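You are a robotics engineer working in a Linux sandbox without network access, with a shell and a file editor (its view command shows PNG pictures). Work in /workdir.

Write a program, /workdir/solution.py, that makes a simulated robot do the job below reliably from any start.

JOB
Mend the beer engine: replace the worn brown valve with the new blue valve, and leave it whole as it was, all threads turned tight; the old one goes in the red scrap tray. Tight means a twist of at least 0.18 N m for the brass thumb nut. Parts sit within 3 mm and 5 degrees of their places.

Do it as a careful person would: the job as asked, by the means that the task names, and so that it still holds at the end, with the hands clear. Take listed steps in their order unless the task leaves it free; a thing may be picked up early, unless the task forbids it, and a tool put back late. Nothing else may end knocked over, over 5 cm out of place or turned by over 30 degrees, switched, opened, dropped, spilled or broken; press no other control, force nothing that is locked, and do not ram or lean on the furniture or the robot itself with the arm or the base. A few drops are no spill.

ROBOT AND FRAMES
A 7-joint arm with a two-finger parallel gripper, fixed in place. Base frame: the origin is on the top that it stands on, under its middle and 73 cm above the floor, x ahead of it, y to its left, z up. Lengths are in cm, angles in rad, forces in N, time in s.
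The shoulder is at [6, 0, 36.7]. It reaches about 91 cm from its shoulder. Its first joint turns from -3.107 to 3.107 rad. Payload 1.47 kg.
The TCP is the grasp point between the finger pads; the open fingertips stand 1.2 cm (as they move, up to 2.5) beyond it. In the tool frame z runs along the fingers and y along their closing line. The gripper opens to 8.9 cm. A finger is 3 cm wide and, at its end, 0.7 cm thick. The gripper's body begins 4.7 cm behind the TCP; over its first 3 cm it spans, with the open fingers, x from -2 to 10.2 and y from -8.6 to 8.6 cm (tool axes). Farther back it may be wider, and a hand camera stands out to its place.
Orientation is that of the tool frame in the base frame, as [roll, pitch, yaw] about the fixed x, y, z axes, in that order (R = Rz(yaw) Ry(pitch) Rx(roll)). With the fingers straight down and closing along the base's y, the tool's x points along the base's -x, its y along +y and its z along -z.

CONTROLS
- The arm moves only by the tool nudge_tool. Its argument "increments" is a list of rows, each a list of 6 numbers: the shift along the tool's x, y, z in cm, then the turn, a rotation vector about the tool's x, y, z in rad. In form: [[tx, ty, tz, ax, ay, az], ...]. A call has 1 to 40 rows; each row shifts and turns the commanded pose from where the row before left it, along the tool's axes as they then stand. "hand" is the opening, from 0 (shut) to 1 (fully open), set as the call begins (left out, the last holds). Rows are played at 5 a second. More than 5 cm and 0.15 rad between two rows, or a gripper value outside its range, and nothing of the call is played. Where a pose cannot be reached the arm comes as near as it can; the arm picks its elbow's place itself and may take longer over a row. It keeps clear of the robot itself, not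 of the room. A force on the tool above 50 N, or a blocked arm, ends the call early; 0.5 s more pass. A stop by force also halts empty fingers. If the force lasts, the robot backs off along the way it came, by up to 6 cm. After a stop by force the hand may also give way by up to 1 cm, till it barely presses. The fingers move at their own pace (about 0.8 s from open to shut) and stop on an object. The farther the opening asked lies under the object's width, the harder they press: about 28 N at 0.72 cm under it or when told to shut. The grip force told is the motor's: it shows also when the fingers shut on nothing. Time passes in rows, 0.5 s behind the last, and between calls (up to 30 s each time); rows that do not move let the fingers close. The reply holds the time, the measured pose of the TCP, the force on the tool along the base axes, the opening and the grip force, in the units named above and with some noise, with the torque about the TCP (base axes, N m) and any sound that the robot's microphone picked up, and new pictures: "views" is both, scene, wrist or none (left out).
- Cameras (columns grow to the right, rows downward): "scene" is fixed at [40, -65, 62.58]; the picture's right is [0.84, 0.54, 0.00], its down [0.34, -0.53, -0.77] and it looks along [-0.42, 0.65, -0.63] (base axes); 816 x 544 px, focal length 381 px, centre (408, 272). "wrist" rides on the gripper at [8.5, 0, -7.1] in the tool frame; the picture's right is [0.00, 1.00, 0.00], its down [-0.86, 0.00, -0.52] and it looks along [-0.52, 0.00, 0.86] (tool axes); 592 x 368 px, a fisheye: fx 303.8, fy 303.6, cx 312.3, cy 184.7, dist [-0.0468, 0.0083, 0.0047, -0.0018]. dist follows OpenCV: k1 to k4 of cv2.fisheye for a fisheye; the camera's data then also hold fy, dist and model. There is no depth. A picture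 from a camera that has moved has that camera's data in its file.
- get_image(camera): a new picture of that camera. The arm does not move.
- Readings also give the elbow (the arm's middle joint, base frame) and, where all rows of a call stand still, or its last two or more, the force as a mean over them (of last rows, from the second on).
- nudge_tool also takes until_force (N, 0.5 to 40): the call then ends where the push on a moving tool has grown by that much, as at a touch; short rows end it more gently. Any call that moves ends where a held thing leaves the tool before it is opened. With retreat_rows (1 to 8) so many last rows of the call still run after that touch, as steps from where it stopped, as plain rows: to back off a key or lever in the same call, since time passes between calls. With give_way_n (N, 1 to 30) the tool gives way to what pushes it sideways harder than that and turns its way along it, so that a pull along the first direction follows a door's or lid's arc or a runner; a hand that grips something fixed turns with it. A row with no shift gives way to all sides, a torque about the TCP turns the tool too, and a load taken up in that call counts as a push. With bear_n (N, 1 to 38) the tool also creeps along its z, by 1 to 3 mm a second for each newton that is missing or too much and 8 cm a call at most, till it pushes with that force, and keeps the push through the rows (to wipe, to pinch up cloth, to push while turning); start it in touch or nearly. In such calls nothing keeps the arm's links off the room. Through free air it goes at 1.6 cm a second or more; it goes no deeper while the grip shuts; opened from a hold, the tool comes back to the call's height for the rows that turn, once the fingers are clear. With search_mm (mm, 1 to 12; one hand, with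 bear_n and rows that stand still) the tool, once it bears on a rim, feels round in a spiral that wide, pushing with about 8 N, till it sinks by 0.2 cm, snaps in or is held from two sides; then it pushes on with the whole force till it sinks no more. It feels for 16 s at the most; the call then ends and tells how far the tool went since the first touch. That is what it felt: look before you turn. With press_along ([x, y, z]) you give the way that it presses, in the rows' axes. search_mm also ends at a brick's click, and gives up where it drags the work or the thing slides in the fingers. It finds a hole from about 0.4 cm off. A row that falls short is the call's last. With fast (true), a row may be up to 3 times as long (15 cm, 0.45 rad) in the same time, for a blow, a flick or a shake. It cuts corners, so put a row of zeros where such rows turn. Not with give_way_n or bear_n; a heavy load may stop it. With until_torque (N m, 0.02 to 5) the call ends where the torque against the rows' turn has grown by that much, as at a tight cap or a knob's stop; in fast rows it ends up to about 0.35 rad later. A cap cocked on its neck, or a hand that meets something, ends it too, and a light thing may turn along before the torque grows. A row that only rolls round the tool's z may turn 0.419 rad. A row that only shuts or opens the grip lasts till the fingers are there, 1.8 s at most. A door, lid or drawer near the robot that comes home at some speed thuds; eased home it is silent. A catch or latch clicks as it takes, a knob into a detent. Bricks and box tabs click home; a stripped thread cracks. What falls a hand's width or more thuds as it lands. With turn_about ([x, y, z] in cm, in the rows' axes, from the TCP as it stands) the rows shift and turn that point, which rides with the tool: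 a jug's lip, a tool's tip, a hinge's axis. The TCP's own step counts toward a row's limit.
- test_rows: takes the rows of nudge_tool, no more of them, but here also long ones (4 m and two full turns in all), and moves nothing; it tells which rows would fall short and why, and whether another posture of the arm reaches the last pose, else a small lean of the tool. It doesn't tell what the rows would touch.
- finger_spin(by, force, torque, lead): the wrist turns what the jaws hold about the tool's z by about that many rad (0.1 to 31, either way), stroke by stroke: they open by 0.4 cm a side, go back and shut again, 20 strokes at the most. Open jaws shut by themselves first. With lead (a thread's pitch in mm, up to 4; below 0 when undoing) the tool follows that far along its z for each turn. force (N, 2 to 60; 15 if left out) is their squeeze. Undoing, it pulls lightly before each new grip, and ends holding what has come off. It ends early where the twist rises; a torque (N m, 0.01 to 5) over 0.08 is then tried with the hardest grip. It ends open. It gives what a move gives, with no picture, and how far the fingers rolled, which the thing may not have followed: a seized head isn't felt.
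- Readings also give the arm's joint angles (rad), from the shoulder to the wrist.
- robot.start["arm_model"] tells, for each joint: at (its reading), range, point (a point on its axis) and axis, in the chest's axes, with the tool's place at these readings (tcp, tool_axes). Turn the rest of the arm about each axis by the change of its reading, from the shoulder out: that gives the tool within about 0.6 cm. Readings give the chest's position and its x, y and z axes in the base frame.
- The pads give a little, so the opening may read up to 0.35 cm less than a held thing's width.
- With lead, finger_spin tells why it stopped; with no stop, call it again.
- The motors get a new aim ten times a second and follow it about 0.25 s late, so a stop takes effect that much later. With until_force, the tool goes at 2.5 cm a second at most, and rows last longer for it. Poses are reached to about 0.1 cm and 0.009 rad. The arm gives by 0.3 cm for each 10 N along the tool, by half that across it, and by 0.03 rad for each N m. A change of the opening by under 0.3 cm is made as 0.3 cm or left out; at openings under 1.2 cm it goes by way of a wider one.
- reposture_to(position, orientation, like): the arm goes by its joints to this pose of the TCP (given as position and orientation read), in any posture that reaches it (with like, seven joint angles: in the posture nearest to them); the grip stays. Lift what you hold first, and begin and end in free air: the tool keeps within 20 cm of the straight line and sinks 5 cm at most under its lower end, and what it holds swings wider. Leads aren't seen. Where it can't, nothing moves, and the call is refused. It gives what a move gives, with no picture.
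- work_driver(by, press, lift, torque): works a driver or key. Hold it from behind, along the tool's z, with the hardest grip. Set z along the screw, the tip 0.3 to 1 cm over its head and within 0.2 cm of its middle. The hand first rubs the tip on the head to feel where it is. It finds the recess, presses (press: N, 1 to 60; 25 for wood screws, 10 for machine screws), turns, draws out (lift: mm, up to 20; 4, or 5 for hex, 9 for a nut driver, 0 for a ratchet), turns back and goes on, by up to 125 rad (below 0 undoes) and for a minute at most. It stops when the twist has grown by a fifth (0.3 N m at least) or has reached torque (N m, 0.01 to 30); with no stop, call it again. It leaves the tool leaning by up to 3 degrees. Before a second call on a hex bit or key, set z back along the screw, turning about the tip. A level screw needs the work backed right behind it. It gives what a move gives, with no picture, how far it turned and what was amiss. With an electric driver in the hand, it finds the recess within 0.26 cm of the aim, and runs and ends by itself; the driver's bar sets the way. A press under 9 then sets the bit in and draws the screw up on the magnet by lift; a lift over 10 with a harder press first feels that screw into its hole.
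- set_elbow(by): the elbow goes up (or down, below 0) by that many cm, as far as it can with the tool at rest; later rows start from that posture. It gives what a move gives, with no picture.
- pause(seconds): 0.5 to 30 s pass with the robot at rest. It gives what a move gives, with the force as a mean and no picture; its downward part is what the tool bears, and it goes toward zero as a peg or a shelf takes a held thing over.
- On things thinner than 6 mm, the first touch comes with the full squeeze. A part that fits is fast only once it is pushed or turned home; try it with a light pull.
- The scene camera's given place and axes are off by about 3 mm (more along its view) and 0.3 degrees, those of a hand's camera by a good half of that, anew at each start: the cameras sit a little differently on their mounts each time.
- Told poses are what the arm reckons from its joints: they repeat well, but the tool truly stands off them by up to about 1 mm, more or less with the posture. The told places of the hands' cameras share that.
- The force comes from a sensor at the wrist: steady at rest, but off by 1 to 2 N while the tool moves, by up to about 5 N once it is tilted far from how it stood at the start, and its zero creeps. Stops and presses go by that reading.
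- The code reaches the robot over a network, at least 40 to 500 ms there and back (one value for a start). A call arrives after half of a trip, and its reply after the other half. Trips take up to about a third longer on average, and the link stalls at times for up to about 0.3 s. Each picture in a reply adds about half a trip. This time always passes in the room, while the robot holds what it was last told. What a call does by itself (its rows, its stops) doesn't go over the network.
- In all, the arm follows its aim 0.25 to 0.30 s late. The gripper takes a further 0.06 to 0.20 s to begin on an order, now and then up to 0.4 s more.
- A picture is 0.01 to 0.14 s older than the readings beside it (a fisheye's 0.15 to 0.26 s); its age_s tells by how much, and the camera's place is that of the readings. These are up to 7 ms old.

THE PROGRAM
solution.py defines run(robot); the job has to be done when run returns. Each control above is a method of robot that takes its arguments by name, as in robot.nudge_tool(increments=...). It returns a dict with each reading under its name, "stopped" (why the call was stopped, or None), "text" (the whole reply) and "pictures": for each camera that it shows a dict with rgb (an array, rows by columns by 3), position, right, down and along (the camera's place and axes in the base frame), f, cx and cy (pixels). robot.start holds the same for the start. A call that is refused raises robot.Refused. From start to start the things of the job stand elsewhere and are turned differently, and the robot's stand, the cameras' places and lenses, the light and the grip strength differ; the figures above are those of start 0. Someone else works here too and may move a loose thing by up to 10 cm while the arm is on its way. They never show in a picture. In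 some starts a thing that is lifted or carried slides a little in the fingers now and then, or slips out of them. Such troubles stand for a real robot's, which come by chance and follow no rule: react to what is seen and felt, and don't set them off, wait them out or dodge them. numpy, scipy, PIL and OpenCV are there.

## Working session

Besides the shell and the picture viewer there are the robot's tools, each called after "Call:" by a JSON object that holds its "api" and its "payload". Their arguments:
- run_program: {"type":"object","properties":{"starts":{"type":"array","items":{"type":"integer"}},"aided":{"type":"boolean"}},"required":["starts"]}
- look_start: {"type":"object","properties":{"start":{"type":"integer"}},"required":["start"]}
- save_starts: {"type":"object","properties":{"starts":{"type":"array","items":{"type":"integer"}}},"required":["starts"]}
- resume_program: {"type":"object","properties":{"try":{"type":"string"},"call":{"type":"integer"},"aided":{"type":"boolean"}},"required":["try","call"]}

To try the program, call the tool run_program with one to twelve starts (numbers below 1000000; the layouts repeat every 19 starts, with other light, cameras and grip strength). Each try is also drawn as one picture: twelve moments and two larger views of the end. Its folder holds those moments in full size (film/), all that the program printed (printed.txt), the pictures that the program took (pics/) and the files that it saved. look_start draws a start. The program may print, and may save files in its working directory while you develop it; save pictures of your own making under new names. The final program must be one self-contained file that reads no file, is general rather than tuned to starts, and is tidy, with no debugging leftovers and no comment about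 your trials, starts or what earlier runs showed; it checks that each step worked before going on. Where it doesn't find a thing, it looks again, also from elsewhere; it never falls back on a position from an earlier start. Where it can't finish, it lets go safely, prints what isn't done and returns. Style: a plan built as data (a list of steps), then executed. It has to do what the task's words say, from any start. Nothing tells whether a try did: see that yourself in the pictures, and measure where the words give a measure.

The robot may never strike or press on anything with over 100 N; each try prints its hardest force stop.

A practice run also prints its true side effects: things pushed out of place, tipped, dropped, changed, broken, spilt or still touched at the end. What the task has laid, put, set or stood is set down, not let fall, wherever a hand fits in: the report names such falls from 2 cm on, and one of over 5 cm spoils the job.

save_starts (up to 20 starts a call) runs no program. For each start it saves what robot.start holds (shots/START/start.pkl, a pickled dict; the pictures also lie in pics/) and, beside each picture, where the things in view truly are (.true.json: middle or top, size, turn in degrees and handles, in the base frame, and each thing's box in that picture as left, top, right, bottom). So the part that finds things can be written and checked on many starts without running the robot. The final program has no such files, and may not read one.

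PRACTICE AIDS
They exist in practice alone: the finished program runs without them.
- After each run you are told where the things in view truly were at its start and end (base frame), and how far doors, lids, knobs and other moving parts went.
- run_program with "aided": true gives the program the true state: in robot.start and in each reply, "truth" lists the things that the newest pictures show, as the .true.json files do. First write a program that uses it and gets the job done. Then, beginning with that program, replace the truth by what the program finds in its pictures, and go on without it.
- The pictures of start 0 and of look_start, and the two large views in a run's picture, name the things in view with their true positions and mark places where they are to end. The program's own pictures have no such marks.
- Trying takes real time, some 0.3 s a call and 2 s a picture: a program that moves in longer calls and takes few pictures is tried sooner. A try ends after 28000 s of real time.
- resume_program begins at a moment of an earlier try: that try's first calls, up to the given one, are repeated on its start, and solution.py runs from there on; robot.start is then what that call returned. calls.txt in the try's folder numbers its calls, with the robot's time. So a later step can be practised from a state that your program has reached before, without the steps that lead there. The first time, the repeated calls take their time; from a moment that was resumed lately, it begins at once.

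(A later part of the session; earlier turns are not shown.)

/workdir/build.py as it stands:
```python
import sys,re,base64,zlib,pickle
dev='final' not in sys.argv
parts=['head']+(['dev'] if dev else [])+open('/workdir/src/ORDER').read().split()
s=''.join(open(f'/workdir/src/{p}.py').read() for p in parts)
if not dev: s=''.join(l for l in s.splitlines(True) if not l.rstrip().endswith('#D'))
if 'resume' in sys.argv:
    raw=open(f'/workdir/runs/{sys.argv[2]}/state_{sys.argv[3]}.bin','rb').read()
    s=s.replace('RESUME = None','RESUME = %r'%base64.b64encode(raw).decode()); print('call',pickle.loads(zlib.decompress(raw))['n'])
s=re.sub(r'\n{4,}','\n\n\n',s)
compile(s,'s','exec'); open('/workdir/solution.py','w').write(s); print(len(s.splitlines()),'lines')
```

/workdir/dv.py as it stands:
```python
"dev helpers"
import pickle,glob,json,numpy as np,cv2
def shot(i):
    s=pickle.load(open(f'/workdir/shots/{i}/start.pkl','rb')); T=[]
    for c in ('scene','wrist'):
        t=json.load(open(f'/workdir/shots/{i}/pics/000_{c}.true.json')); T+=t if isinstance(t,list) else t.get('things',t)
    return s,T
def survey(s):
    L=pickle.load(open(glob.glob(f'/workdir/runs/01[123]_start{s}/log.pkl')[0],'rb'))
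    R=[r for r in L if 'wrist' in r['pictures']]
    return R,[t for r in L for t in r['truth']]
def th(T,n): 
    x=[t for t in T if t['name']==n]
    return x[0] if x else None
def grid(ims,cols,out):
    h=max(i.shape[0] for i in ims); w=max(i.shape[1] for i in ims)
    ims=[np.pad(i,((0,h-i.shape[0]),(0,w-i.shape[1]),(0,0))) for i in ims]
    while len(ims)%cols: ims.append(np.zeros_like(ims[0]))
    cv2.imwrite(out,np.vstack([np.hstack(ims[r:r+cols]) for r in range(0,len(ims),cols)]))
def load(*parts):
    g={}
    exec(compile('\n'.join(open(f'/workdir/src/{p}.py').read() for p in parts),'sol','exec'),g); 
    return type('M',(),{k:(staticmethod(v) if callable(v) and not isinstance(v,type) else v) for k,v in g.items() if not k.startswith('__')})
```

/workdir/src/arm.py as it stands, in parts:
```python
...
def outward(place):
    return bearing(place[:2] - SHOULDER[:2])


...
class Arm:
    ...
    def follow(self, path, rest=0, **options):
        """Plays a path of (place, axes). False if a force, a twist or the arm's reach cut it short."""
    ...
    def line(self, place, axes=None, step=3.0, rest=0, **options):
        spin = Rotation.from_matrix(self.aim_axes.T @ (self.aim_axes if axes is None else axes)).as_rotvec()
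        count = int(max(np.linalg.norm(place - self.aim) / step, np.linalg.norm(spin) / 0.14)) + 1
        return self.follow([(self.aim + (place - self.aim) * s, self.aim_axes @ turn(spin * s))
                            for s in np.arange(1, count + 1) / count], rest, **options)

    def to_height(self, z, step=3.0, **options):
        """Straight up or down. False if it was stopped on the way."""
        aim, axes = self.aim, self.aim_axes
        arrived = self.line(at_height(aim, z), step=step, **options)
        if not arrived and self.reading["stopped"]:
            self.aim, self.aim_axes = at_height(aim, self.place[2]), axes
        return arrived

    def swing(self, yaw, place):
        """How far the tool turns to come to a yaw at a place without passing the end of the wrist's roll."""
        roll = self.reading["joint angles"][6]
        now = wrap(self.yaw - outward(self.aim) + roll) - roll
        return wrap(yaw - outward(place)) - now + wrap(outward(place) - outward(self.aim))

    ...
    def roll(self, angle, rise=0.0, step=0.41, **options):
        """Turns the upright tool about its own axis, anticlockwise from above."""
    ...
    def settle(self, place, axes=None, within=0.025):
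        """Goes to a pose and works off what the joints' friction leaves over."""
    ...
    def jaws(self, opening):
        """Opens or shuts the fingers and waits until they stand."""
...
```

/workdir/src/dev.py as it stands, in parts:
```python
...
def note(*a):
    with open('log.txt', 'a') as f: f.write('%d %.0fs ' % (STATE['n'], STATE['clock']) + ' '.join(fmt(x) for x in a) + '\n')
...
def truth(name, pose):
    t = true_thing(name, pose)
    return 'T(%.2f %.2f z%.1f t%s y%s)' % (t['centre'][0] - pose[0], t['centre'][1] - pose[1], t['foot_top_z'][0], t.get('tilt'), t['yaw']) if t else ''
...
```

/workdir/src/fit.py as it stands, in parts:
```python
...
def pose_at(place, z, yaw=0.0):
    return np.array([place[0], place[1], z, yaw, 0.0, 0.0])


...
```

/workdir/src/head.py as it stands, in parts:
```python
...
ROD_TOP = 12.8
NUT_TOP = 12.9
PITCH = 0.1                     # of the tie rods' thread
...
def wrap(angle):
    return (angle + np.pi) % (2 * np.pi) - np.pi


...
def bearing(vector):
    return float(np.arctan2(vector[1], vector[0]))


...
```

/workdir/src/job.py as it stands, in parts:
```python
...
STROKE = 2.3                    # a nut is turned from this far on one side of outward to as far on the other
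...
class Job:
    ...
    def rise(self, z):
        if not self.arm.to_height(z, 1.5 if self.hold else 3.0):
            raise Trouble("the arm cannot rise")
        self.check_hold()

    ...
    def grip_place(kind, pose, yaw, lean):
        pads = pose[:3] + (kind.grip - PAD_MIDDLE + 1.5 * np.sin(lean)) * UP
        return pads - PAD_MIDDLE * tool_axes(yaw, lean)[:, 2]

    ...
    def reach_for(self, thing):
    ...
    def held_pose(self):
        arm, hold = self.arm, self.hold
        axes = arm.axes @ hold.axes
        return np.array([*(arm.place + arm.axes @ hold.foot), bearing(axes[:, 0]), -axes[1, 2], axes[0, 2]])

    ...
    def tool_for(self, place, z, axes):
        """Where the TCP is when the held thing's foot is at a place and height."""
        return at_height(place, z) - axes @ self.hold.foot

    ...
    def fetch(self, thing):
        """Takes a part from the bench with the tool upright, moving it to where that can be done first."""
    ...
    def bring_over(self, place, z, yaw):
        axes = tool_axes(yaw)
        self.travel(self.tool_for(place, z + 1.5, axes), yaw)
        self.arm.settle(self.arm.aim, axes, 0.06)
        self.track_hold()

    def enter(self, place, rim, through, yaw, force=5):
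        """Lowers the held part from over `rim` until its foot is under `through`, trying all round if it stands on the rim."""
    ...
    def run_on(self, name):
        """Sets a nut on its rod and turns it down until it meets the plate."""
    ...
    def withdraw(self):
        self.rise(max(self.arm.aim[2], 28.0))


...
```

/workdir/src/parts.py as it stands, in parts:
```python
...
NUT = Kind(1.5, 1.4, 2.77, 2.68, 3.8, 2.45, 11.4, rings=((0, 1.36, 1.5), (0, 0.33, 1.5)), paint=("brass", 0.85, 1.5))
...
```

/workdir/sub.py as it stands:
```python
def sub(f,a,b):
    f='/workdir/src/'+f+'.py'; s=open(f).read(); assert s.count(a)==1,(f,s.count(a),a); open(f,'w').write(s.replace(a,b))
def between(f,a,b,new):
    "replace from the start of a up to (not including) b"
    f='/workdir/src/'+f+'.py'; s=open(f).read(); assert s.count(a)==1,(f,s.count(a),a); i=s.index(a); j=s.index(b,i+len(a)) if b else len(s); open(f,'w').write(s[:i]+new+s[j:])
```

```bash
cd /workdir && grep -v ' stroke ' runs/022_start4/log.txt | cut -c1-190 | tail -n +12
```

```text
27 45s == 3 unscrew near nut
34 55s see near nut [30.48 5.67 11.40 -0.001 0.00 0.00] 0.84 moved [0.013 -0.02] T(-0.08 0.03 z11.4 t0 y0.0)
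38 59s see near nut [30.43 5.65 11.40 -0.001 0.00 0.00] 0.85 moved [-0.05 -0.02] T(-0.03 0.05 z11.4 t0 y0.0)
46 69s break -0.02
76 135s tug True -0.01 [-0.30 0.40 0.20]
82 148s tug False 0.46 [0.09 0.22 -0.57]
83 148s hold near nut [0.03 0.00 2.59] seen [-0.12 0.017 2.71] w 2.76 H[0.11 -0.010 2.67]t0
84 149s park near nut [9.80 -11.20 0.00] 0.00 3
89 162s track near nut slid [-0.005 0.013 -0.014] 0.85 H[-0.09 -0.000 2.65]t0
91 166s down near nut [44.86 -5.51 0.03 -0.005 0.004 0.001] False [0.00 0.10 0.10] T(-0.06 0.01 z0.0 t0 y69.0)
93 168s == 4 unscrew far nut
100 175s see far nut [39.68 5.68 11.40 -0.001 0.00 0.00] 0.87 moved [0.013 0.003] T(-0.08 0.02 z11.4 t0 y0.0)
104 179s see far nut [39.67 5.67 11.40 -0.001 0.00 0.00] 0.84 moved [-0.005 -0.011] T(-0.07 0.03 z11.4 t0 y0.0)
112 190s break -0.01
142 256s tug True 0.03 [-0.10 0.10 -0.20]
148 269s tug False 0.45 [0.20 0.23 -0.83]
149 269s hold far nut [-0.017 0.00 2.61] seen [-0.13 0.03 2.76] w 2.73 H[0.05 -0.05 2.66]t0
150 270s park far nut [15.40 -11.20 0.00] 0.00 3
155 283s track far nut slid [-0.019 -0.005 0.04] 0.80 H[-0.05 -0.03 2.71]t0
157 286s down far nut [50.45 -5.57 0.04 -0.003 -0.004 -0.005] False [0.20 0.20 0.40] T(-0.05 0.07 z0.0 t0 y71.0)
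159 288s == 5 remove top plate
166 296s see top plate [34.99 5.74 10.20 0.006 0.00 0.00] 0.61 moved [-0.08 0.06] T(-0.09 0.06 z10.2 t0 y0.0)
174 305s see top plate [34.95 5.71 10.20 0.003 0.00 0.00] 0.60 moved [-0.03 -0.04] T(-0.05 0.09 z10.2 t0 y0.0)
181 312s hold top plate [0.03 0.00 2.39] seen [-0.04 0.02 2.44] w 5.60 H[-0.06 0.04 2.39]t0
182 314s park top plate [25.90 -9.80 0.00] 0.00 2
187 325s track top plate slid [-0.009 -0.014 0.012] 0.92 H[-0.005 -0.05 2.40]t0
189 329s down top plate [60.88 -4.24 -0.010 -0.005 -0.000 -0.002] False [-0.10 0.20 -1.90] T(-0.08 0.04 z0.0 t0 y0.0)
191 331s == 6 remove piston
201 342s see piston [34.94 5.68 2.90 -0.001 0.00 0.00] 0.76 moved [-0.12 -0.003] T(0.06 0.02 z2.9 t0 y0.0)
209 351s see piston [34.92 5.69 2.90 -0.001 0.00 0.00] 0.76 moved [-0.02 0.010] T(0.08 0.01 z2.9 t0 y0.0)
216 357s hold piston [-0.016 0.00 9.99] seen [-0.06 -0.008 10.00] w 1.19 H[0.04 -0.05 9.99]t0
217 361s park piston [0.70 -11.20 0.00] 0.00 1
222 369s track piston slid [0.03 0.02 0.016] 0.68 H[0.03 -0.06 9.99]t0
224 372s down piston [35.77 -5.54 -0.010 0.004 -0.002 -0.000] False [0.00 0.30 0.40] T(0.03 0.04 z0.0 t0 y0.0)
226 375s == 7 remove barrel
235 383s see barrel [35.00 5.66 2.20 -0.001 0.00 0.00] 0.42 moved [-0.06 -0.03] T(-0.10 0.04 z2.2 t0 y0.0)
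245 392s see barrel [34.97 5.65 2.20 -0.001 0.00 0.00] 0.41 moved [-0.10 -0.03] T(-0.07 0.05 z2.2 t0 y0.0)
255 401s see barrel [35.01 5.63 2.20 -0.001 0.00 0.00] 0.43 moved [-0.06 -0.05] T(-0.11 0.07 z2.2 t0 y0.0)
259 406s see barrel [34.92 5.66 2.20 -0.001 0.00 0.00] 0.62 moved [-0.09 0.03] T(-0.02 0.04 z2.2 t0 y0.0)
266 413s hold barrel [0.06 0.00 6.85] seen [0.06 0.05 6.83] w 5.60 H[-0.05 0.001 6.85]t0
267 414s park barrel [15.40 9.10 0.00] 0.00 0
272 425s track barrel slid [0.008 -0.002 -0.04] 0.63 H[-0.08 -0.03 6.78]t0
274 429s down barrel [50.47 14.80 -0.02 -0.002 0.000 0.000] False [0.30 0.40 0.40] T(-0.07 -0.00 z0.0 t0 y0.0)
276 431s == 8 scrap old valve
286 444s see old valve [35.03 5.66 2.00 -0.001 0.00 0.00] 0.89 moved [-0.03 -0.02] T(-0.03 0.04 z2.0 t0 y0.0)
293 451s see old valve [35.02 5.68 2.00 -0.001 0.00 0.00] 0.89 moved [-0.013 0.017] T(-0.02 0.02 z2.0 t0 y0.0)
300 458s hold old valve [0.07 0.00 3.53] seen [0.08 0.03 3.49] w 2.34 H[0.04 -0.07 3.53]t0
306 467s seek tray [63.07 9.20 0.00 -0.001 0.00 0.00] 0.85
310 472s track old valve slid [-0.04 -0.02 0.10] 0.77 H[0.04 -0.03 3.57]t0
312 476s down old valve [63.14 9.06 0.32 0.002 -0.002 -0.000] False [0.10 0.20 0.60] T(-0.04 0.04 z0.4 t0 y-14.0)
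314 478s == 9 fit_valve new valve
321 485s see new valve [51.07 2.33 0.00 0.00 0.00 0.00] 0.92 moved [-0.08 0.002] T(-0.07 0.07 z0.0 t0 y-24.0)
325 489s see new valve [51.08 2.32 0.00 0.00 0.00 0.00] 0.92 moved [0.017 -0.018] T(-0.08 0.08 z0.0 t0 y-24.0)
332 495s hold new valve [-0.008 0.00 3.52] seen [0.03 0.003 3.43] w 2.34 H[-0.08 -0.09 3.52]t0
339 504s track new valve slid [-0.11 0.009 0.15] 0.84 H[-0.05 0.001 3.55]t1
348 518s enter new valve [0.00 0.00] [0.02 0.008] [35.06 5.65 2.84 0.24 0.004 -0.000] [-0.30 0.10 0.30] True T(0.04 0.05 z2.8 t0 y-12.0)
349 518s track new valve slid [-0.09 -0.011 0.33] 0.78 H[-0.07 -0.04 3.71]t0
351 522s seat [34.90 5.65 2.28 0.24 0.004 -0.000] [-0.30 0.20 0.80] T(0.20 0.05 z2.6 t1 y-12.0)
352 522s track new valve slid [-0.08 0.003 0.05] 0.79 H[-0.001 0.002 3.68]t1
353 526s seat [34.99 5.68 1.44 0.24 0.004 0.002] [-9.00 -1.50 30.90] T(0.11 0.02 z2.0 t0 y-12.0)
354 526s track new valve slid [-0.15 0.011 -0.23] 0.82 H[-0.10 0.007 3.44]t0
359 530s seated new valve [0.017 -0.006 2.00 0.00 0.00 0.00] 0.91 T(0.02 0.02 z2.0 t0 y-12.0)
359 530s == 10 fit_barrel barrel
369 542s see barrel [50.43 14.77 0.00 -0.002 0.00 0.00] 0.67 moved [-0.04 -0.03] T(-0.03 0.03 z0.0 t0 y0.0)
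377 550s see barrel [50.42 14.75 0.00 -0.002 0.00 0.00] 0.56 moved [-0.011 -0.015] T(-0.02 0.05 z0.0 t0 y0.0)
384 557s hold barrel [0.05 0.00 6.78] seen [0.11 0.06 6.74] w 5.60 H[0.02 0.05 6.78]t0
388 563s track barrel slid [-0.008 -0.03 -0.017] 0.72 H[-0.04 0.015 6.80]t0
397 578s enter barrel [0.00 0.00] [-0.11 0.08] [34.99 5.76 2.20 0.007 0.000 -0.000] [0.30 0.30 -0.30] False T(0.01 -0.06 z2.2 t0 y1.0)
398 579s seat [35.02 5.77 2.19 0.007 0.000 -0.000] [0.30 0.40 0.30] T(-0.02 0.03 z2.2 t0 y1.0)
403 583s seated barrel [-0.017 0.04 2.20 0.00 0.00 0.00] 0.40 T(-0.05 -0.03 z2.2 t0 y0.0)
403 583s == 11 fit_piston piston
413 592s see piston [35.77 -5.51 0.00 0.004 0.00 0.00] 0.84 moved [-0.000 0.02] T(0.03 0.01 z0.0 t0 y0.0)
421 601s see piston [35.77 -5.54 0.00 0.004 0.00 0.00] 0.78 moved [-0.008 -0.02] T(0.03 0.04 z0.0 t0 y0.0)
426 606s hold piston [-0.04 0.00 9.99] seen [-0.003 -0.03 9.89] w 1.19 H[-0.010 -0.05 9.99]t0
431 612s track piston slid [-0.004 -0.007 0.005] 0.64 H[-0.07 0.006 9.99]t0
440 625s enter piston [0.00 0.00] [-0.02 0.04] [34.97 5.80 9.19 -0.002 0.002 0.002] [0.10 0.30 -1.00] False T(0.03 -0.00 z9.2 t0 y0.0)
442 630s seat [34.99 5.79 2.89 -0.002 0.002 -0.000] [0.00 0.40 0.20] T(0.01 0.01 z2.9 t0 y0.0)
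447 634s seated piston [-0.08 0.10 2.90 0.00 0.00 0.00] 0.73 T(0.01 0.01 z2.9 t0 y0.0)
447 634s == 12 fit_plate top plate
456 648s see top plate [60.87 -4.26 0.00 -0.008 0.00 0.00] 0.96 moved [-0.010 -0.016] T(-0.07 0.06 z0.0 t0 y0.0)
461 654s see top plate [60.85 -4.27 0.00 -0.006 0.00 0.00] 0.95 moved [-0.03 -0.015] T(-0.05 0.07 z0.0 t0 y0.0)
468 661s hold top plate [0.007 0.00 2.38] seen [-0.03 0.011 2.40] w 5.60 H[-0.06 -0.013 2.38]t0
473 668s track top plate slid [-0.019 -0.008 0.02] 0.89 H[-0.06 -0.05 2.38]t0
482 680s enter top plate [0.00 0.00] [0.06 -0.03] [34.99 5.82 13.33 -0.002 0.001 -0.000] [0.10 0.20 -2.10] False T(-0.09 -0.02 z13.3 t0 y0.0)
489 689s enter top plate [0.00 0.00] [-0.004 -0.015] [35.10 5.71 11.87 -0.001 0.002 -0.000] [0.20 0.20 -2.10] False T(-0.10 -0.01 z11.9 t0 y0.0)
491 692s seat [35.12 5.71 10.23 -0.001 0.002 -0.000] [0.10 0.30 -2.20] T(-0.12 -0.01 z10.2 t0 y0.0)
496 696s seated top plate [0.05 -0.004 10.20 -0.003 0.00 0.00] 0.69 T(-0.01 0.02 z10.2 t0 y0.0)
496 696s == 13 run_on far nut
506 711s see far nut [50.49 -5.57 0.00 -0.003 0.00 0.00] 0.94 moved [0.04 -0.004] T(-0.09 0.07 z0.0 t0 y71.0)
510 715s see far nut [50.46 -5.60 0.00 -0.003 0.00 0.00] 0.93 moved [-0.03 -0.03] T(-0.06 0.10 z0.0 t0 y71.0)
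517 722s hold far nut [-0.013 0.00 2.65] seen [-0.14 0.03 2.76] w 2.73 H[-0.10 -0.08 2.65]t0
522 731s track far nut slid [0.02 0.009 -0.014] 0.87 H[0.013 -0.04 2.68]t0
531 742s enter far nut [0.00 0.00] [0.06 -0.02] [39.67 5.70 12.06 2.47 0.010 -0.010] [0.00 0.50 0.10] True T(-0.07 -0.00 z12.0 t0 y-145.0)
532 744s rests [39.68 5.68 12.06 0.00 0.00 0.00] [0.10 0.60 0.20] T(-0.08 0.02 z12.0 t0 y-145.0)
533 748s on 0 True [-2.50 2.30 0.80] 0.01 [39.66 5.68 14.61] -2.30 T(-0.08 0.02 z11.9 t0 y-48.0) None
542 763s on 1 True [0.10 0.60 -0.10] 0.01 [39.64 5.67 14.66] -2.30 T(-0.08 0.02 z11.9 t0 y47.0) None
551 779s on 2 True [-2.50 1.40 1.10] 0.02 [39.67 5.69 14.52] -2.30 T(-0.08 0.02 z11.8 t0 y143.0) None
556 791s on 3 True [-2.30 1.40 0.90] 0.01 [39.67 5.71 14.42] -2.30 T(-0.08 0.02 z11.7 t0 y-120.0) None
565 808s on 4 True [1.10 0.40 0.00] -0.03 [39.65 5.71 14.33] -2.30 T(-0.08 0.02 z11.6 t0 y-22.0) None
570 819s on 5 True [0.40 0.10 -0.20] -0.03 [39.66 5.72 14.28] -2.30 T(-0.08 0.02 z11.6 t0 y74.0) None
578 834s on 6 True [-0.10 0.20 0.30] -0.01 [39.62 5.67 14.21] -2.30 T(-0.08 0.02 z11.5 t0 y170.0) None
586 850s on 7 True [0.30 0.00 0.20] 0.02 [39.65 5.67 14.11] -2.30 T(-0.08 0.02 z11.4 t0 y-94.0) None
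595 866s on 8 True [1.00 0.20 0.20] -0.02 [39.65 5.70 14.05] -2.30 T(-0.08 0.02 z11.3 t0 y3.0) None
600 876s on 9 False [0.10 0.50 0.00] -0.03 [39.63 5.69 14.02] 0.37 T(-0.08 0.02 z11.3 t0 y-107.0) stopped in row 8: the torque grew by the amount asked; the commanded pose is now the measure
602 879s == 14 run_on near nut
611 892s see near nut [44.84 -5.56 0.00 -0.005 0.00 0.00] 0.94 moved [-0.018 -0.05] T(-0.04 0.06 z0.0 t0 y69.0)
615 896s see near nut [44.80 -5.58 0.00 -0.005 0.00 0.00] 0.92 moved [-0.04 -0.03] T(-0.00 0.08 z0.0 t0 y69.0)
622 902s hold near nut [-0.006 0.00 2.67] seen [-0.14 0.002 2.78] w 2.76 H[-0.05 -0.06 2.67]t0
630 915s track near nut slid [0.005 0.03 -0.001] 0.90 H[0.018 0.06 2.69]t1
639 926s enter near nut [0.00 0.00] [-0.001 0.08] [30.49 5.73 12.10 2.52 -0.006 -0.000] [-0.40 -0.60 0.50] False T(-0.09 -0.03 z12.1 t0 y-144.0)
640 927s rests [30.48 5.67 12.10 0.00 0.00 0.00] [-0.20 -0.10 0.60] T(-0.08 0.03 z12.1 t0 y-144.0)
641 931s on 0 True [-1.30 -0.80 3.10] 0.00 [30.49 5.69 14.76] -2.30 T(-0.08 0.03 z12.1 t1 y-46.0) None
650 944s on 1 False [0.20 -0.10 0.20] -0.06 [30.51 5.67 14.68] 1.90 T(-0.08 0.03 z12.0 t0 y-72.0) stopped in row 3: the torque grew by the amount asked; the commanded pose is now the measure
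652 946s == 15 tighten near nut
662 957s see near nut [29.99 5.71 11.40 0.00 0.00 0.00] 0.89 moved [-0.49 0.04] T(0.41 -0.01 z12.0 t0 y-72.0)
671 966s see near nut [30.00 5.67 11.40 0.00 0.00 0.00] 0.85 moved [0.008 -0.04] T(0.40 0.03 z12.0 t0 y-72.0)
682 978s see near nut [30.00 5.70 11.40 0.00 0.00 0.00] 0.86 moved [0.005 0.03] T(0.40 0.00 z12.0 t0 y-72.0)
690 986s see near nut [29.99 5.69 11.40 0.00 0.00 0.00] 0.85 moved [-0.015 -0.003] T(0.41 0.01 z12.0 t0 y-72.0)
698 994s see near nut [29.99 5.69 11.40 0.00 0.00 0.00] 0.85 moved [0.005 0.000] T(0.41 0.01 z12.0 t0 y-72.0)
701 998s TROUBLE the fingers cannot get round the near nut
```

```bash
cd /workdir && for s in 0 7; do echo "-- $s"; grep -E 'leaflet|park|down|TROUBLE|!!' runs/022_start$s/log.txt | cut -c1-190; done
```

```text
-- 0
26 47s leaflet (1 7.26 13.93 0.04) ((new valve [4.38 -20.49 0.00 0.00 0.00 0.00]) (tray [4.82 -52.17 0.00 -0.04 0.00 0.00]))
81 162s park near nut [14.70 10.50 0.00] -1.57 3
88 183s down near nut [16.28 -49.77 -0.02 -3.14 -0.007 0.002] False [0.00 0.10 0.40] T(0.02 0.07 z0.0 t0 y-99.0)
147 300s park far nut [18.20 -13.30 0.00] 0.00 3
154 319s down far nut [-7.57 -53.22 0.019 -1.57 0.003 0.005] False [0.30 0.20 0.20] T(0.07 0.02 z0.0 t0 y-10.0)
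182 356s park top plate [-24.50 26.60 0.00] 1.57 2
187 369s down top plate [32.13 -10.42 22.95 -0.000 -0.002 0.005] False [-0.04 0.18 -2.03] T(0.17 0.02 z22.7 t3 y0.0)
188 369s TROUBLE the top plate does not come to stand where it should
-- 7
26 47s leaflet (1 7.26 8.98 -0.04) ((new valve [48.01 -1.65 0.00 0.00 0.00 0.00]) (tray [57.26 0.45 0.00 -1.46 0.00 0.00]))
90 168s park near nut [-2.10 -11.20 0.00] 0.00 3
97 186s down near nut [32.95 -5.59 0.05 -0.006 -0.004 0.000] False [-0.20 0.10 -0.60] T(-0.05 -0.01 z0.0 t0 y71.0)
163 302s park far nut [-19.60 40.60 0.00] 0.00 3
168 316s down far nut [15.53 46.36 22.97 0.000 -0.001 -0.000] False [-0.65 -0.23 0.38] T(-0.03 -0.06 z23.0 t0 y72.0)
169 316s TROUBLE the far nut does not come to stand where it should
```

```bash
cd /workdir && grep -E '==|park|track|down|enter|seat|!!|seek|rests|TROUBLE' runs/022_start12/log.txt | cut -c1-170 | tail -n +8; grep ' see ' runs/022_start12/log.txt | awk '{print $4,$5,$(NF-8),$(NF-6),$(NF-5),$(NF-4),$(NF-3)}' | tr '\n' ';'
```

```text
89 177s track near nut slid [0.03 -0.003 0.05] 0.83 H[0.04 0.000 2.70]t0
91 181s down near nut [32.85 -49.09 0.05 -1.57 -0.007 0.002] False [0.70 0.10 0.50] T(-0.05 -0.01 z0.0 t0 y140.0)
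93 184s == 4 unscrew far nut
158 299s park far nut [-7.00 11.20 0.00] 1.05 3
163 311s track far nut slid [0.02 -0.015 0.005] 0.78 H[-0.09 0.07 2.71]t0
165 315s down far nut [35.59 -28.10 0.07 -0.52 -0.006 -0.003] False [0.60 0.00 0.60] T(-0.09 0.00 z0.0 t0 y-155.0)
167 317s == 5 remove top plate
186 342s park top plate [-36.40 10.50 0.00] 0.00 2
191 354s track top plate slid [0.018 -0.003 0.04] 0.84 H[0.11 -0.012 2.40]t0
193 357s down top plate [35.05 1.22 0.04 -1.57 0.002 0.001] False [0.70 0.20 -2.10] T(-0.05 -0.02 z0.0 t0 y90.0)
195 360s == 6 remove piston
214 387s park piston [-15.40 9.10 0.00] 0.00 1
219 397s track piston slid [0.005 0.002 -0.008] 0.73 H[0.08 0.02 10.10]t0
221 401s down piston [33.59 -19.69 -0.010 -1.57 -0.000 -0.002] False [0.40 0.10 0.20] T(-0.09 -0.01 z0.0 t0 y90.0)
223 404s == 7 remove barrel
242 427s park barrel [16.80 0.000 0.00] 0.00 0
247 438s track barrel slid [-0.02 0.03 0.03] 0.80 H[-0.04 0.03 6.85]t0
249 442s down barrel [24.46 -51.91 0.010 -1.56 0.000 -0.000] False [0.30 -0.10 0.50] T(-0.06 0.01 z0.0 t0 y90.0)
251 444s == 8 scrap old valve
275 476s seek tray [25.66 -9.29 0.00 -1.29 0.00 0.00] 0.85
279 485s track old valve slid [0.12 0.05 -0.004] 0.75 H[0.04 0.017 3.66]t0
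281 489s down old valve [26.11 -11.19 0.60 -1.28 -0.000 -0.000] False [-0.20 0.40 -0.40] T(-0.11 0.09 z0.4 t0 y96.0)
283 491s == 9 fit_valve new valve
316 533s track new valve slid [-0.003 0.05 0.001] 0.77 H[0.017 0.07 3.50]t0
325 548s enter new valve [0.00 0.00] [0.002 0.03] [24.37 -34.97 2.58 -1.33 -0.003 -0.003] [-0.70 1.40 2.20] False T(-0.07 -0.03 z2.6 t0 y-40.0)
326 552s seat [24.40 -35.08 2.01 -1.33 -0.004 -0.003] [-0.60 0.90 1.10] T(-0.10 -0.02 z2.0 t0 y-40.0)
331 556s seated new valve [0.03 -0.02 2.00 0.00 0.00 0.00] 0.91 T(-0.09 -0.03 z2.0 t0 y-40.0)
331 556s == 10 fit_barrel barrel
343 571s seek barrel [28.89 -59.83 0.00 0.00 0.00 0.00] 0.93
374 609s track barrel slid [0.017 -0.000 0.009] 0.77 H[0.017 0.06 6.83]t0
383 624s enter barrel [0.00 0.00] [0.08 -0.07] [24.45 -35.17 2.71 -1.57 -0.003 -0.004] [0.00 0.00 -0.20] True T(-0.05 0.07 z2.7 t0 y91.0)
384 624s track barrel slid [0.02 -0.03 0.04] 0.74 H[-0.08 0.05 6.82]t0
391 633s enter barrel [0.08 0.00] [0.11 -0.04] [24.48 -35.14 2.65 -1.57 -0.003 -0.004] [-0.10 0.30 -0.70] True T(-0.08 0.04 z2.6 t0 y91.0)
392 633s track barrel slid [0.006 -0.018 0.03] 0.74 H[-0.05 0.08 6.86]t0
399 642s enter barrel [0.04 0.07] [-0.003 0.08] [24.35 -34.95 2.23 -1.57 0.005 0.005] [-0.10 -0.10 -0.50] False T(-0.05 -0.05 z2.2 t1 y91.0)
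400 644s seat [24.36 -34.97 2.23 -1.57 0.005 0.005] [-0.20 0.50 0.30] T(-0.06 -0.03 z2.2 t1 y91.0)
405 648s seated barrel [0.04 0.03 2.20 0.00 0.00 0.00] 0.67 T(-0.10 0.02 z2.2 t0 y91.0)
405 648s == 11 fit_piston piston
435 684s track piston slid [-0.03 0.02 -0.013] 0.69 H[0.04 0.08 9.99]t0
444 697s enter piston [0.00 0.00] [-0.002 0.07] [24.39 -34.89 9.21 -1.57 0.009 0.002] [-0.30 -0.30 -1.30] False T(0.01 -0.01 z9.2 t1 y90.0)
446 703s seat [24.43 -34.92 2.92 -1.57 0.007 0.001] [-0.50 -0.10 -0.20] T(-0.03 -0.08 z2.9 t0 y90.0)
451 707s seated piston [0.04 0.19 2.90 0.00 0.00 0.00] 0.67 T(0.00 -0.04 z2.9 t0 y90.0)
451 707s == 12 fit_plate top plate
469 737s track top plate slid [-0.017 0.03 -0.02] 0.78 H[0.012 0.02 2.42]t0
478 750s enter top plate [0.00 0.00] [-0.04 0.017] [24.37 -34.88 13.36 -1.57 -0.002 -0.007] [0.00 -0.30 -2.50] False T(-0.07 0.08 z13.3 t0 y90.0)
485 760s enter top plate [0.00 0.00] [0.03 0.03] [24.36 -35.02 11.82 -1.58 -0.002 0.002] [-0.50 -0.50 -2.40] False T(-0.06 0.02 z11.8 t0 y90.0)
487 763s seat [24.40 -35.03 10.22 -1.58 -0.002 0.002] [-0.50 -0.20 -2.30] T(-0.10 0.03 z10.2 t0 y90.0)
492 767s seated top plate [0.06 0.03 10.20 -0.000 0.00 0.00] 0.53 T(-0.02 0.02 z10.2 t0 y90.0)
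492 767s == 13 run_on far nut
519 806s track far nut slid [-0.017 -0.013 0.07] 0.75 H[0.05 -0.08 2.75]t0
528 819s enter far nut [0.00 0.00] [-0.04 -0.06] [24.30 -39.64 12.22 1.17 -0.008 -0.009] [-0.10 -0.30 -0.70] False T(0.00 0.04 z12.2 t0 y22.0)
529 821s rests [24.35 -39.60 12.06 0.00 0.00 0.00] [1.10 -1.50 -1.80] T(-0.05 -0.00 z12.0 t0 y22.0)
622 985s == 14 run_on near nut
646 1023s track near nut slid [0.06 0.018 -0.012] 0.78 H[-0.04 -0.10 2.66]t0
655 1036s enter near nut [0.00 0.00] [0.011 -0.07] [24.35 -30.45 12.33 1.27 0.002 -0.001] [-0.10 0.20 0.40] True T(-0.05 -0.05 z12.3 t0 y-61.0)
656 1037s rests [24.33 -30.43 12.33 0.00 0.00 0.00] [-0.20 0.10 0.30] T(-0.03 -0.07 z12.3 t0 y-61.0)
693 1102s == 15 tighten near nut
741 1155s TROUBLE the fingers cannot get round the near nut
near nut 0.80 [-0.03 0.017] T(-0.03 0.03;near nut 0.71 [-0.006 0.05] T(-0.03 -0.02;far nut 0.82 [-0.008 0.05] T(-0.05 -0.00;far nut 0.75 [0.020 -0.04] T(-0.07 0.03;top plate 0.53 [0.07 0.08] T(-0.03 0.07;top plate 0.53 [-0.013 0.07] T(-0.02 0.00;piston [24.38 0.68 [0.018 0.14] T(-0.08 0.01;piston [24.37 0.68 [-0.010 0.05] T(-0.07 -0.05;barrel [24.35 0.68 [-0.004 0.03] T(-0.05 0.02;barrel [24.36 0.70 [0.003 0.03] T(-0.06 -0.01;old valve 0.89 [0.018 0.008] T(-0.08 0.04;old valve 0.90 [-0.04 0.04] T(-0.03 0.00;new valve 0.91 [-0.03 0.03] T(-0.04 -0.00;new valve 0.92 [-0.011 0.03] T(-0.03 -0.03;barrel [25.57 0.09 [1.11 1.55] T(3.23 -9.44;barrel [28.84 0.85 [-0.04 0.05] T(-0.04 -0.02;barrel [28.87 0.81 [0.03 0.05] T(-0.07 -0.07;piston [33.52 0.73 [-0.07 0.02] T(-0.02 -0.03;piston [33.53 0.70 [0.006 0.014] T(-0.03 -0.05;top plate 0.89 [-0.000 0.007] T(-0.05 -0.02;top plate 0.84 [-0.012 0.02] T(-0.04 -0.04;far nut 0.95 [-0.06 0.05] T(-0.03 -0.05;far nut 0.96 [0.006 0.007] T(-0.04 -0.06;near nut 0.87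 [0.016 -0.10] T(-0.07 0.09;near nut 0.79 [0.000 0.06] T(-0.07 0.04;near nut 0.79 [0.001 0.50] T(-0.03 -0.57;near nut 0.77 [-0.03 -0.05] T(-0.01 -0.52;near nut 0.64 [0.03 -0.10] T(-0.04 -0.43;near nut 0.60 [-0.002 -0.006] T(-0.04 -0.42;near nut 0.78 [-0.014 0.11] T(-0.02 -0.53;
```

```bash
cd /workdir && cat t6.py
```

```text
from dv import *
import time,os
os.chdir('/workdir/tmp')
M=load('head','dev','parts','view','fit','bench','arm','job')
np.set_printoptions(precision=2,suppress=True,linewidth=200)
ims=[]
class R0: start=shot(0)[0]
for s in range(19):
    R,T=survey(s); t=th(T,'top plate'); e=M.heading(np.radians(t['yaw']))*4.6; c=np.array(t['centre'])
    J=M.Job(R0); J.set_frame(c+e,c-e); fr=J.frame
    V=[M.View(r['pictures']['wrist']) for r in R[0:6]]
    J.bench=B=M.Bench(fr,V)
    J.things={name: M.Thing(name, kind, M.pose_at(J.homes.get(name, fr), kind.home, fr[3])) for name, kind in (("near nut", M.NUT), ("far nut", M.NUT), ("top plate", M.PLATE), ("piston", M.PISTON),("barrel", M.BARREL), ("old valve", M.OLD_VALVE))}
    for n,k,tn in (('new valve',M.NEW_VALVE,'blue valve'),('tray',M.TRAY,'red scrap tray')):
        x=th(T,tn); J.things[n]=M.Thing(n,k,M.pose_at(x['centre'],0,np.radians(x['yaw'])))
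    t0=time.time(); grips=[]
    for n in ("near nut","far nut","top plate","piston","barrel"):
        x=J.things[n]; x.pose=None; x.pose=J.choose_parking(x); grips.append((x,x.pose[3],0))
    J.things['old valve'].pose=None
    v=J.things['new valve']; y,l=J.choose_grip(v); grips.append((v,y,l)); o=''
    if l: 
        p0=v.pose; v.pose=None; o=B.local(J.choose_parking(v,l)[:3]); v.pose=p0
    print(s,'%.1fs'%(time.time()-t0),'valve yaw %.2f lean %.2f'%(M.wrap(y-fr[3]),l),'gap %.1f'%M.clearance(J.obstacles(v),J.grip_place(v.kind,v.pose,y,l),M.tool_axes(y,l),M.hand_blocks(3.6)),o,end=' | ')
    im=(V[0].colours(M.placed(B.cells,fr))[...,::-1]**0.8*255).astype(np.uint8)
    im=cv2.resize(np.ascontiguousarray(np.rot90(im)),None,fx=1.9,fy=1.9)
    def px(p): q=B.local(p); return (int((q[0]+45)/.33*1.9),int((45-q[1])/.33*1.9))
    for p in B._leaflet_points()[::3]: cv2.circle(im,px(M.placed(p,fr)),0,(255,0,0),-1)
    for x,y,l in grips:
        for p in M.placed(M.top_points(x.kind),x.pose): cv2.circle(im,px(p),1,(0,255,0),-1)
        cv2.line(im,px(x.pose[:3]),px(x.pose[:3]+6*M.heading(y)),(255,0,255))
    im=im[130:390,110:510].copy(); cv2.putText(im,str(s),(2,12),0,0.45,(0,255,255)); ims.append(im)
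grid(ims,4,'/workdir/tmp/a.png')
```

```bash
cd /workdir
python3 - <<'E'
from sub import *
between('job','    def run_on(self, name):','    def withdraw(self):','''    def run_on(self, name):
        """Sets a nut on its rod and turns it down to just short of the plate, which it would tilt on its own."""
        arm, nut, rod = self.arm, self.things[name], self.homes[name]
        self.fetch(nut)
        yaw = outward(rod) + STROKE
        self.bring_over(rod, ROD_TOP, yaw)
        self.enter(rod, ROD_TOP, 12.4, yaw, 4)
        arm.to_height(self.tool_for(rod, 11.6, arm.aim_axes)[2], 0.06, until_force=3)
        nut.pose, self.hold = pose_at(rod, self.held_pose()[2]), None
        note('rests', nut.pose, arm.force, truth(name, nut.pose))  #D
        for stroke in range(8):
            if stroke:
                self.regrip(nut, STROKE)
            turned = self.turn_down(nut, 0.12)
            note('on', stroke, turned, arm.force, arm.twist, arm.place, wrap(arm.yaw - outward(arm.aim)), truth(name, nut.pose))  #D
            if not turned:
                break
        arm.jaws(NUT.opening)
        nut.pose[2] = NUT.home
        self.rise(NUT_TOP + 4.5)

    def regrip(self, nut, swing, squeeze=NUT.squeeze):
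        arm = self.arm
        arm.jaws(NUT.opening)
        arm.roll(arm.swing(outward(arm.aim) + swing, arm.aim))
        arm.settle(self.grip_place(NUT, nut.pose, 0, 0), within=0.06)
        arm.jaws(squeeze)

    def turn_down(self, nut, torque):
        arm = self.arm
        angle = arm.swing(outward(arm.aim) - STROKE, arm.aim)
        drop = min(-angle * PITCH / (2 * np.pi), nut.pose[2] - NUT.home)
        nut.pose[2] -= drop
        return arm.roll(angle, -drop, 0.3, until_torque=torque)

    def tighten(self, name):
        arm, nut = self.arm, self.things[name]
        self.reach_for(nut)
        self.regrip(nut, STROKE, NUT.opening)
        arm.follow([], 2)
        slack = arm.twist
        arm.jaws(0.0)
        note('tight0', slack, arm.twist, arm.yaw)  #D
        arm.roll(-4.0, step=0.08, until_torque=0.08)
        note('tight1', slack, arm.twist, arm.yaw, truth(name, nut.pose))  #D
        for k in range(30):
            arm.roll(-0.04, rest=1)
            note('tight', k, arm.twist - slack, bearing(arm.axes[:, 0]), arm.width, truth(name, nut.pose))  #D
            if arm.twist - slack > (0.3 if name == 'near nut' else 2):
                break
        arm.jaws(NUT.opening)
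        self.rise(NUT_TOP + 4.5)

''')
E
python3 build.py resume 022_start4 13
```

```text
call 496
1354 lines
```

Call:
{"api": "resume_program", "payload": {"try": "022_start4", "call": 496, "aided": true}}

```text
start 4: the program ran to its end; ended at 1113 s after 295 calls; force stops 0; side effects: none; picture: runs/023_start4/film.png
truly, at the start (base frame, cm): blue valve middle [51.0, 2.4, 1.2], turned -24.0 degrees; clear barrel middle [35.0, 5.7, 6.2], turned 0.0 degrees; piston middle [35.0, 5.7, 8.7], turned 0.0 degrees; top plate middle [35.0, 5.7, 11.4], turned 0.0 degrees; brass thumb nut middle [30.4, 5.7, 12.1], turned 0.0 degrees; brass thumb nut middle [39.6, 5.7, 12.1], turned 0.0 degrees; scrap tray top [63.0, 9.2, 0.4], turned 0.0 degrees
truly, at the end (base frame, cm): clear barrel middle [35.0, 5.8, 6.2], turned 0.0 degrees; piston middle [35.0, 5.8, 8.7], turned 0.0 degrees; top plate middle [35.1, 5.8, 11.4], turned 0.0 degrees; brass thumb nut middle [30.4, 5.7, 12.2], turned -150.0 degrees; brass thumb nut middle [39.6, 5.7, 12.2], turned -146.0 degrees; worn brown valve middle [63.0, 9.1, 1.6], turned -14.0 degrees; scrap tray top [63.0, 9.2, 0.4], turned 0.0 degrees; leaflet middle [41.8, 30.6, 13.3], turned -1.0 degrees; red scrap tray middle [63.0, 9.2, 1.4], turned 0.0 degrees
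The beer engine is mended.
```

```bash
cd /workdir && grep -E 'rests| on |tight|!!|enter' runs/023_start4/log.txt | cut -c1-130 | sed 's/T(.*z/z/'
```

```text
527 737s enter far nut [0.00 0.00] [0.03 -0.019] [39.71 5.69 12.23 2.47 0.005 0.009] [0.20 0.20 -0.50] False z12.2 t0
528 739s rests [39.68 5.68 12.01 0.00 0.00 0.00] [-1.00 0.50 0.80] z12.0 t0 y-146.0)
529 743s on 0 True [-2.10 1.80 0.30] 0.02 [39.68 5.72 14.58] -2.30 z11.9 t0 y-49.0)
536 755s on 1 True [0.40 0.10 0.00] 0.02 [39.70 5.72 14.53] -2.30 z11.9 t0 y47.0)
544 768s on 2 True [-0.60 0.10 2.90] 0.01 [39.69 5.73 14.52] -2.30 z11.8 t0 y143.0)
549 779s on 3 True [0.10 0.20 0.10] -0.02 [39.67 5.68 14.42] -2.30 z11.7 t0 y-121.0)
554 790s on 4 True [0.10 0.10 0.40] 0.02 [39.66 5.70 14.31] -2.30 z11.6 t0 y-24.0)
559 801s on 5 True [0.10 0.30 -0.10] -0.02 [39.64 5.68 14.20] -2.30 z11.6 t0 y72.0)
564 813s on 6 True [0.60 0.40 -0.10] -0.03 [39.64 5.71 14.17] -2.30 z11.5 t0 y168.0)
569 824s on 7 True [0.20 0.30 -0.10] -0.03 [39.65 5.71 14.07] -2.30 z11.4 t0 y-95.0)
603 870s enter near nut [0.00 0.00] [-0.015 -0.08] [30.47 5.63 12.74 2.53 -0.005 -0.000] [0.10 0.60 -0.60] True z12.
611 878s enter near nut [0.08 0.00] [0.07 -0.008] [30.55 5.67 12.77 2.53 -0.005 -0.000] [-0.20 0.30 0.20] True z12.8 
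619 885s enter near nut [0.04 0.07] [0.04 0.15] [30.56 5.77 12.91 2.53 -0.005 -0.000] [0.30 0.10 -0.40] True z12.8 t1
627 894s enter near nut [-0.04 0.07] [-0.09 0.02] [30.38 5.71 12.24 2.53 -0.008 0.011] [0.50 0.50 -0.50] False z12.2 
628 895s rests [30.48 5.67 12.05 0.00 0.00 0.00] [1.00 1.70 -1.70] z12.0 t0 y-143.0)
629 899s on 0 True [-0.60 0.50 -0.20] -0.02 [30.43 5.69 14.61] -2.30 z11.9 t0 y-46.0)
638 914s on 1 True [-0.30 0.20 0.10] 0.01 [30.47 5.71 14.56] -2.30 z11.9 t0 y50.0)
646 927s on 2 True [0.10 0.20 0.10] -0.02 [30.46 5.71 14.47] -2.30 z11.8 t0 y146.0)
654 941s on 3 True [-1.40 -2.60 0.90] 0.03 [30.44 5.66 14.40] -2.30 z11.7 t0 y-118.0)
663 957s on 4 True [-2.10 2.70 0.80] 0.01 [30.49 5.75 14.34] -2.30 z11.6 t0 y-21.0)
668 968s on 5 True [-3.20 2.60 1.80] 0.03 [30.46 5.72 14.30] -2.30 z11.6 t0 y76.0)
673 979s on 6 True [-1.00 2.50 0.10] 0.01 [30.45 5.70 14.21] -2.30 z11.5 t0 y171.0)
682 993s on 7 True [-0.60 -2.40 1.10] 0.02 [30.40 5.67 14.13] -2.30 z11.4 t0 y-93.0)
684 995s == 15 tighten near nut
714 1028s tight0 0.00 -0.01 2.53
715 1032s tight1 0.00 -0.08 1.84 z11.4 t0 y-132.0)
716 1033s tight 0 -0.02 1.80 2.80 z11.4 t0 y-135.0)
717 1034s tight 1 0.06 1.76 2.80 z11.4 t0 y-137.0)
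718 1035s tight 2 0.08 1.72 2.80 z11.4 t0 y-139.0)
719 1036s tight 3 0.05 1.68 2.80 z11.4 t0 y-141.0)
720 1037s tight 4 0.17 1.65 2.80 z11.4 t0 y-143.0)
721 1038s tight 5 0.13 1.60 2.76 z11.4 t0 y-143.0)
722 1039s tight 6 0.09 1.56 2.76 z11.4 t0 y-143.0)
723 1040s tight 7 0.11 1.52 2.76 z11.4 t0 y-143.0)
724 1041s tight 8 0.08 1.49 2.73 z11.4 t0 y-144.0)
725 1042s tight 9 0.09 1.45 2.73 z11.4 t0 y-144.0)
726 1043s tight 10 0.20 1.40 2.69 z11.4 t0 y-145.0)
727 1044s tight 11 0.24 1.36 2.69 z11.4 t0 y-147.0)
728 1045s tight 12 0.21 1.33 2.69 z11.4 t0 y-149.0)
729 1046s tight 13 0.32 1.29 2.73 z11.4 t0 y-150.0)
731 1048s == 16 tighten far nut
757 1076s tight0 -0.02 -0.07 2.47
758 1077s tight1 -0.02 -0.08 2.44 z11.4 t0 y-97.0)
759 1078s tight 0 0.06 2.40 2.80 z11.4 t0 y-99.0)
760 1079s tight 1 0.10 2.36 2.80 z11.4 t0 y-101.0)
761 1080s tight 2 0.09 2.32 2.80 z11.4 t0 y-103.0)
762 1081s tight 3 0.08 2.28 2.80 z11.4 t0 y-106.0)
763 1082s tight 4 0.08 2.24 2.80 z11.4 t0 y-108.0)
764 1083s tight 5 0.10 2.20 2.80 z11.4 t0 y-110.0)
765 1084s tight 6 0.14 2.17 2.80 z11.4 t0 y-112.0)
766 1085s tight 7 0.14 2.13 2.80 z11.4 t0 y-114.0)
767 1086s tight 8 0.09 2.08 2.76 z11.4 t0 y-117.0)
768 1087s tight 9 0.13 2.04 2.76 z11.4 t0 y-119.0)
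769 1088s tight 10 0.11 2.01 2.76 z11.4 t0 y-121.0)
770 1089s tight 11 0.13 1.96 2.76 z11.4 t0 y-123.0)
771 1090s tight 12 0.16 1.93 2.76 z11.4 t0 y-124.0)
772 1091s tight 13 0.12 1.88 2.76 z11.4 t0 y-124.0)
773 1092s tight 14 0.08 1.84 2.76 z11.4 t0 y-124.0)
774 1094s tight 15 0.12 1.81 2.73 z11.4 t0 y-125.0)
775 1095s tight 16 0.12 1.77 2.73 z11.4 t0 y-126.0)
776 1096s tight 17 0.20 1.73 2.73 z11.4 t0 y-128.0)
777 1097s tight 18 0.14 1.69 2.73 z11.4 t0 y-129.0)
778 1098s tight 19 0.25 1.65 2.69 z11.4 t0 y-131.0)
779 1100s tight 20 0.12 1.60 2.69 z11.4 t0 y-133.0)
780 1101s tight 21 0.22 1.57 2.69 z11.4 t0 y-135.0)
781 1102s tight 22 0.30 1.53 2.69 z11.4 t0 y-137.0)
782 1103s tight 23 0.35 1.49 2.73 z11.4 t0 y-138.0)
783 1104s tight 24 0.33 1.45 2.73 z11.4 t0 y-140.0)
784 1105s tight 25 0.34 1.41 2.73 z11.4 t0 y-142.0)
785 1106s tight 26 0.37 1.38 2.73 z11.4 t0 y-143.0)
786 1107s tight 27 0.34 1.34 2.73 z11.4 t0 y-145.0)
787 1108s tight 28 0.32 1.29 2.76 z11.4 t0 y-145.0)
788 1109s tight 29 0.26 1.25 2.76 z11.4 t0 y-146.0)
```

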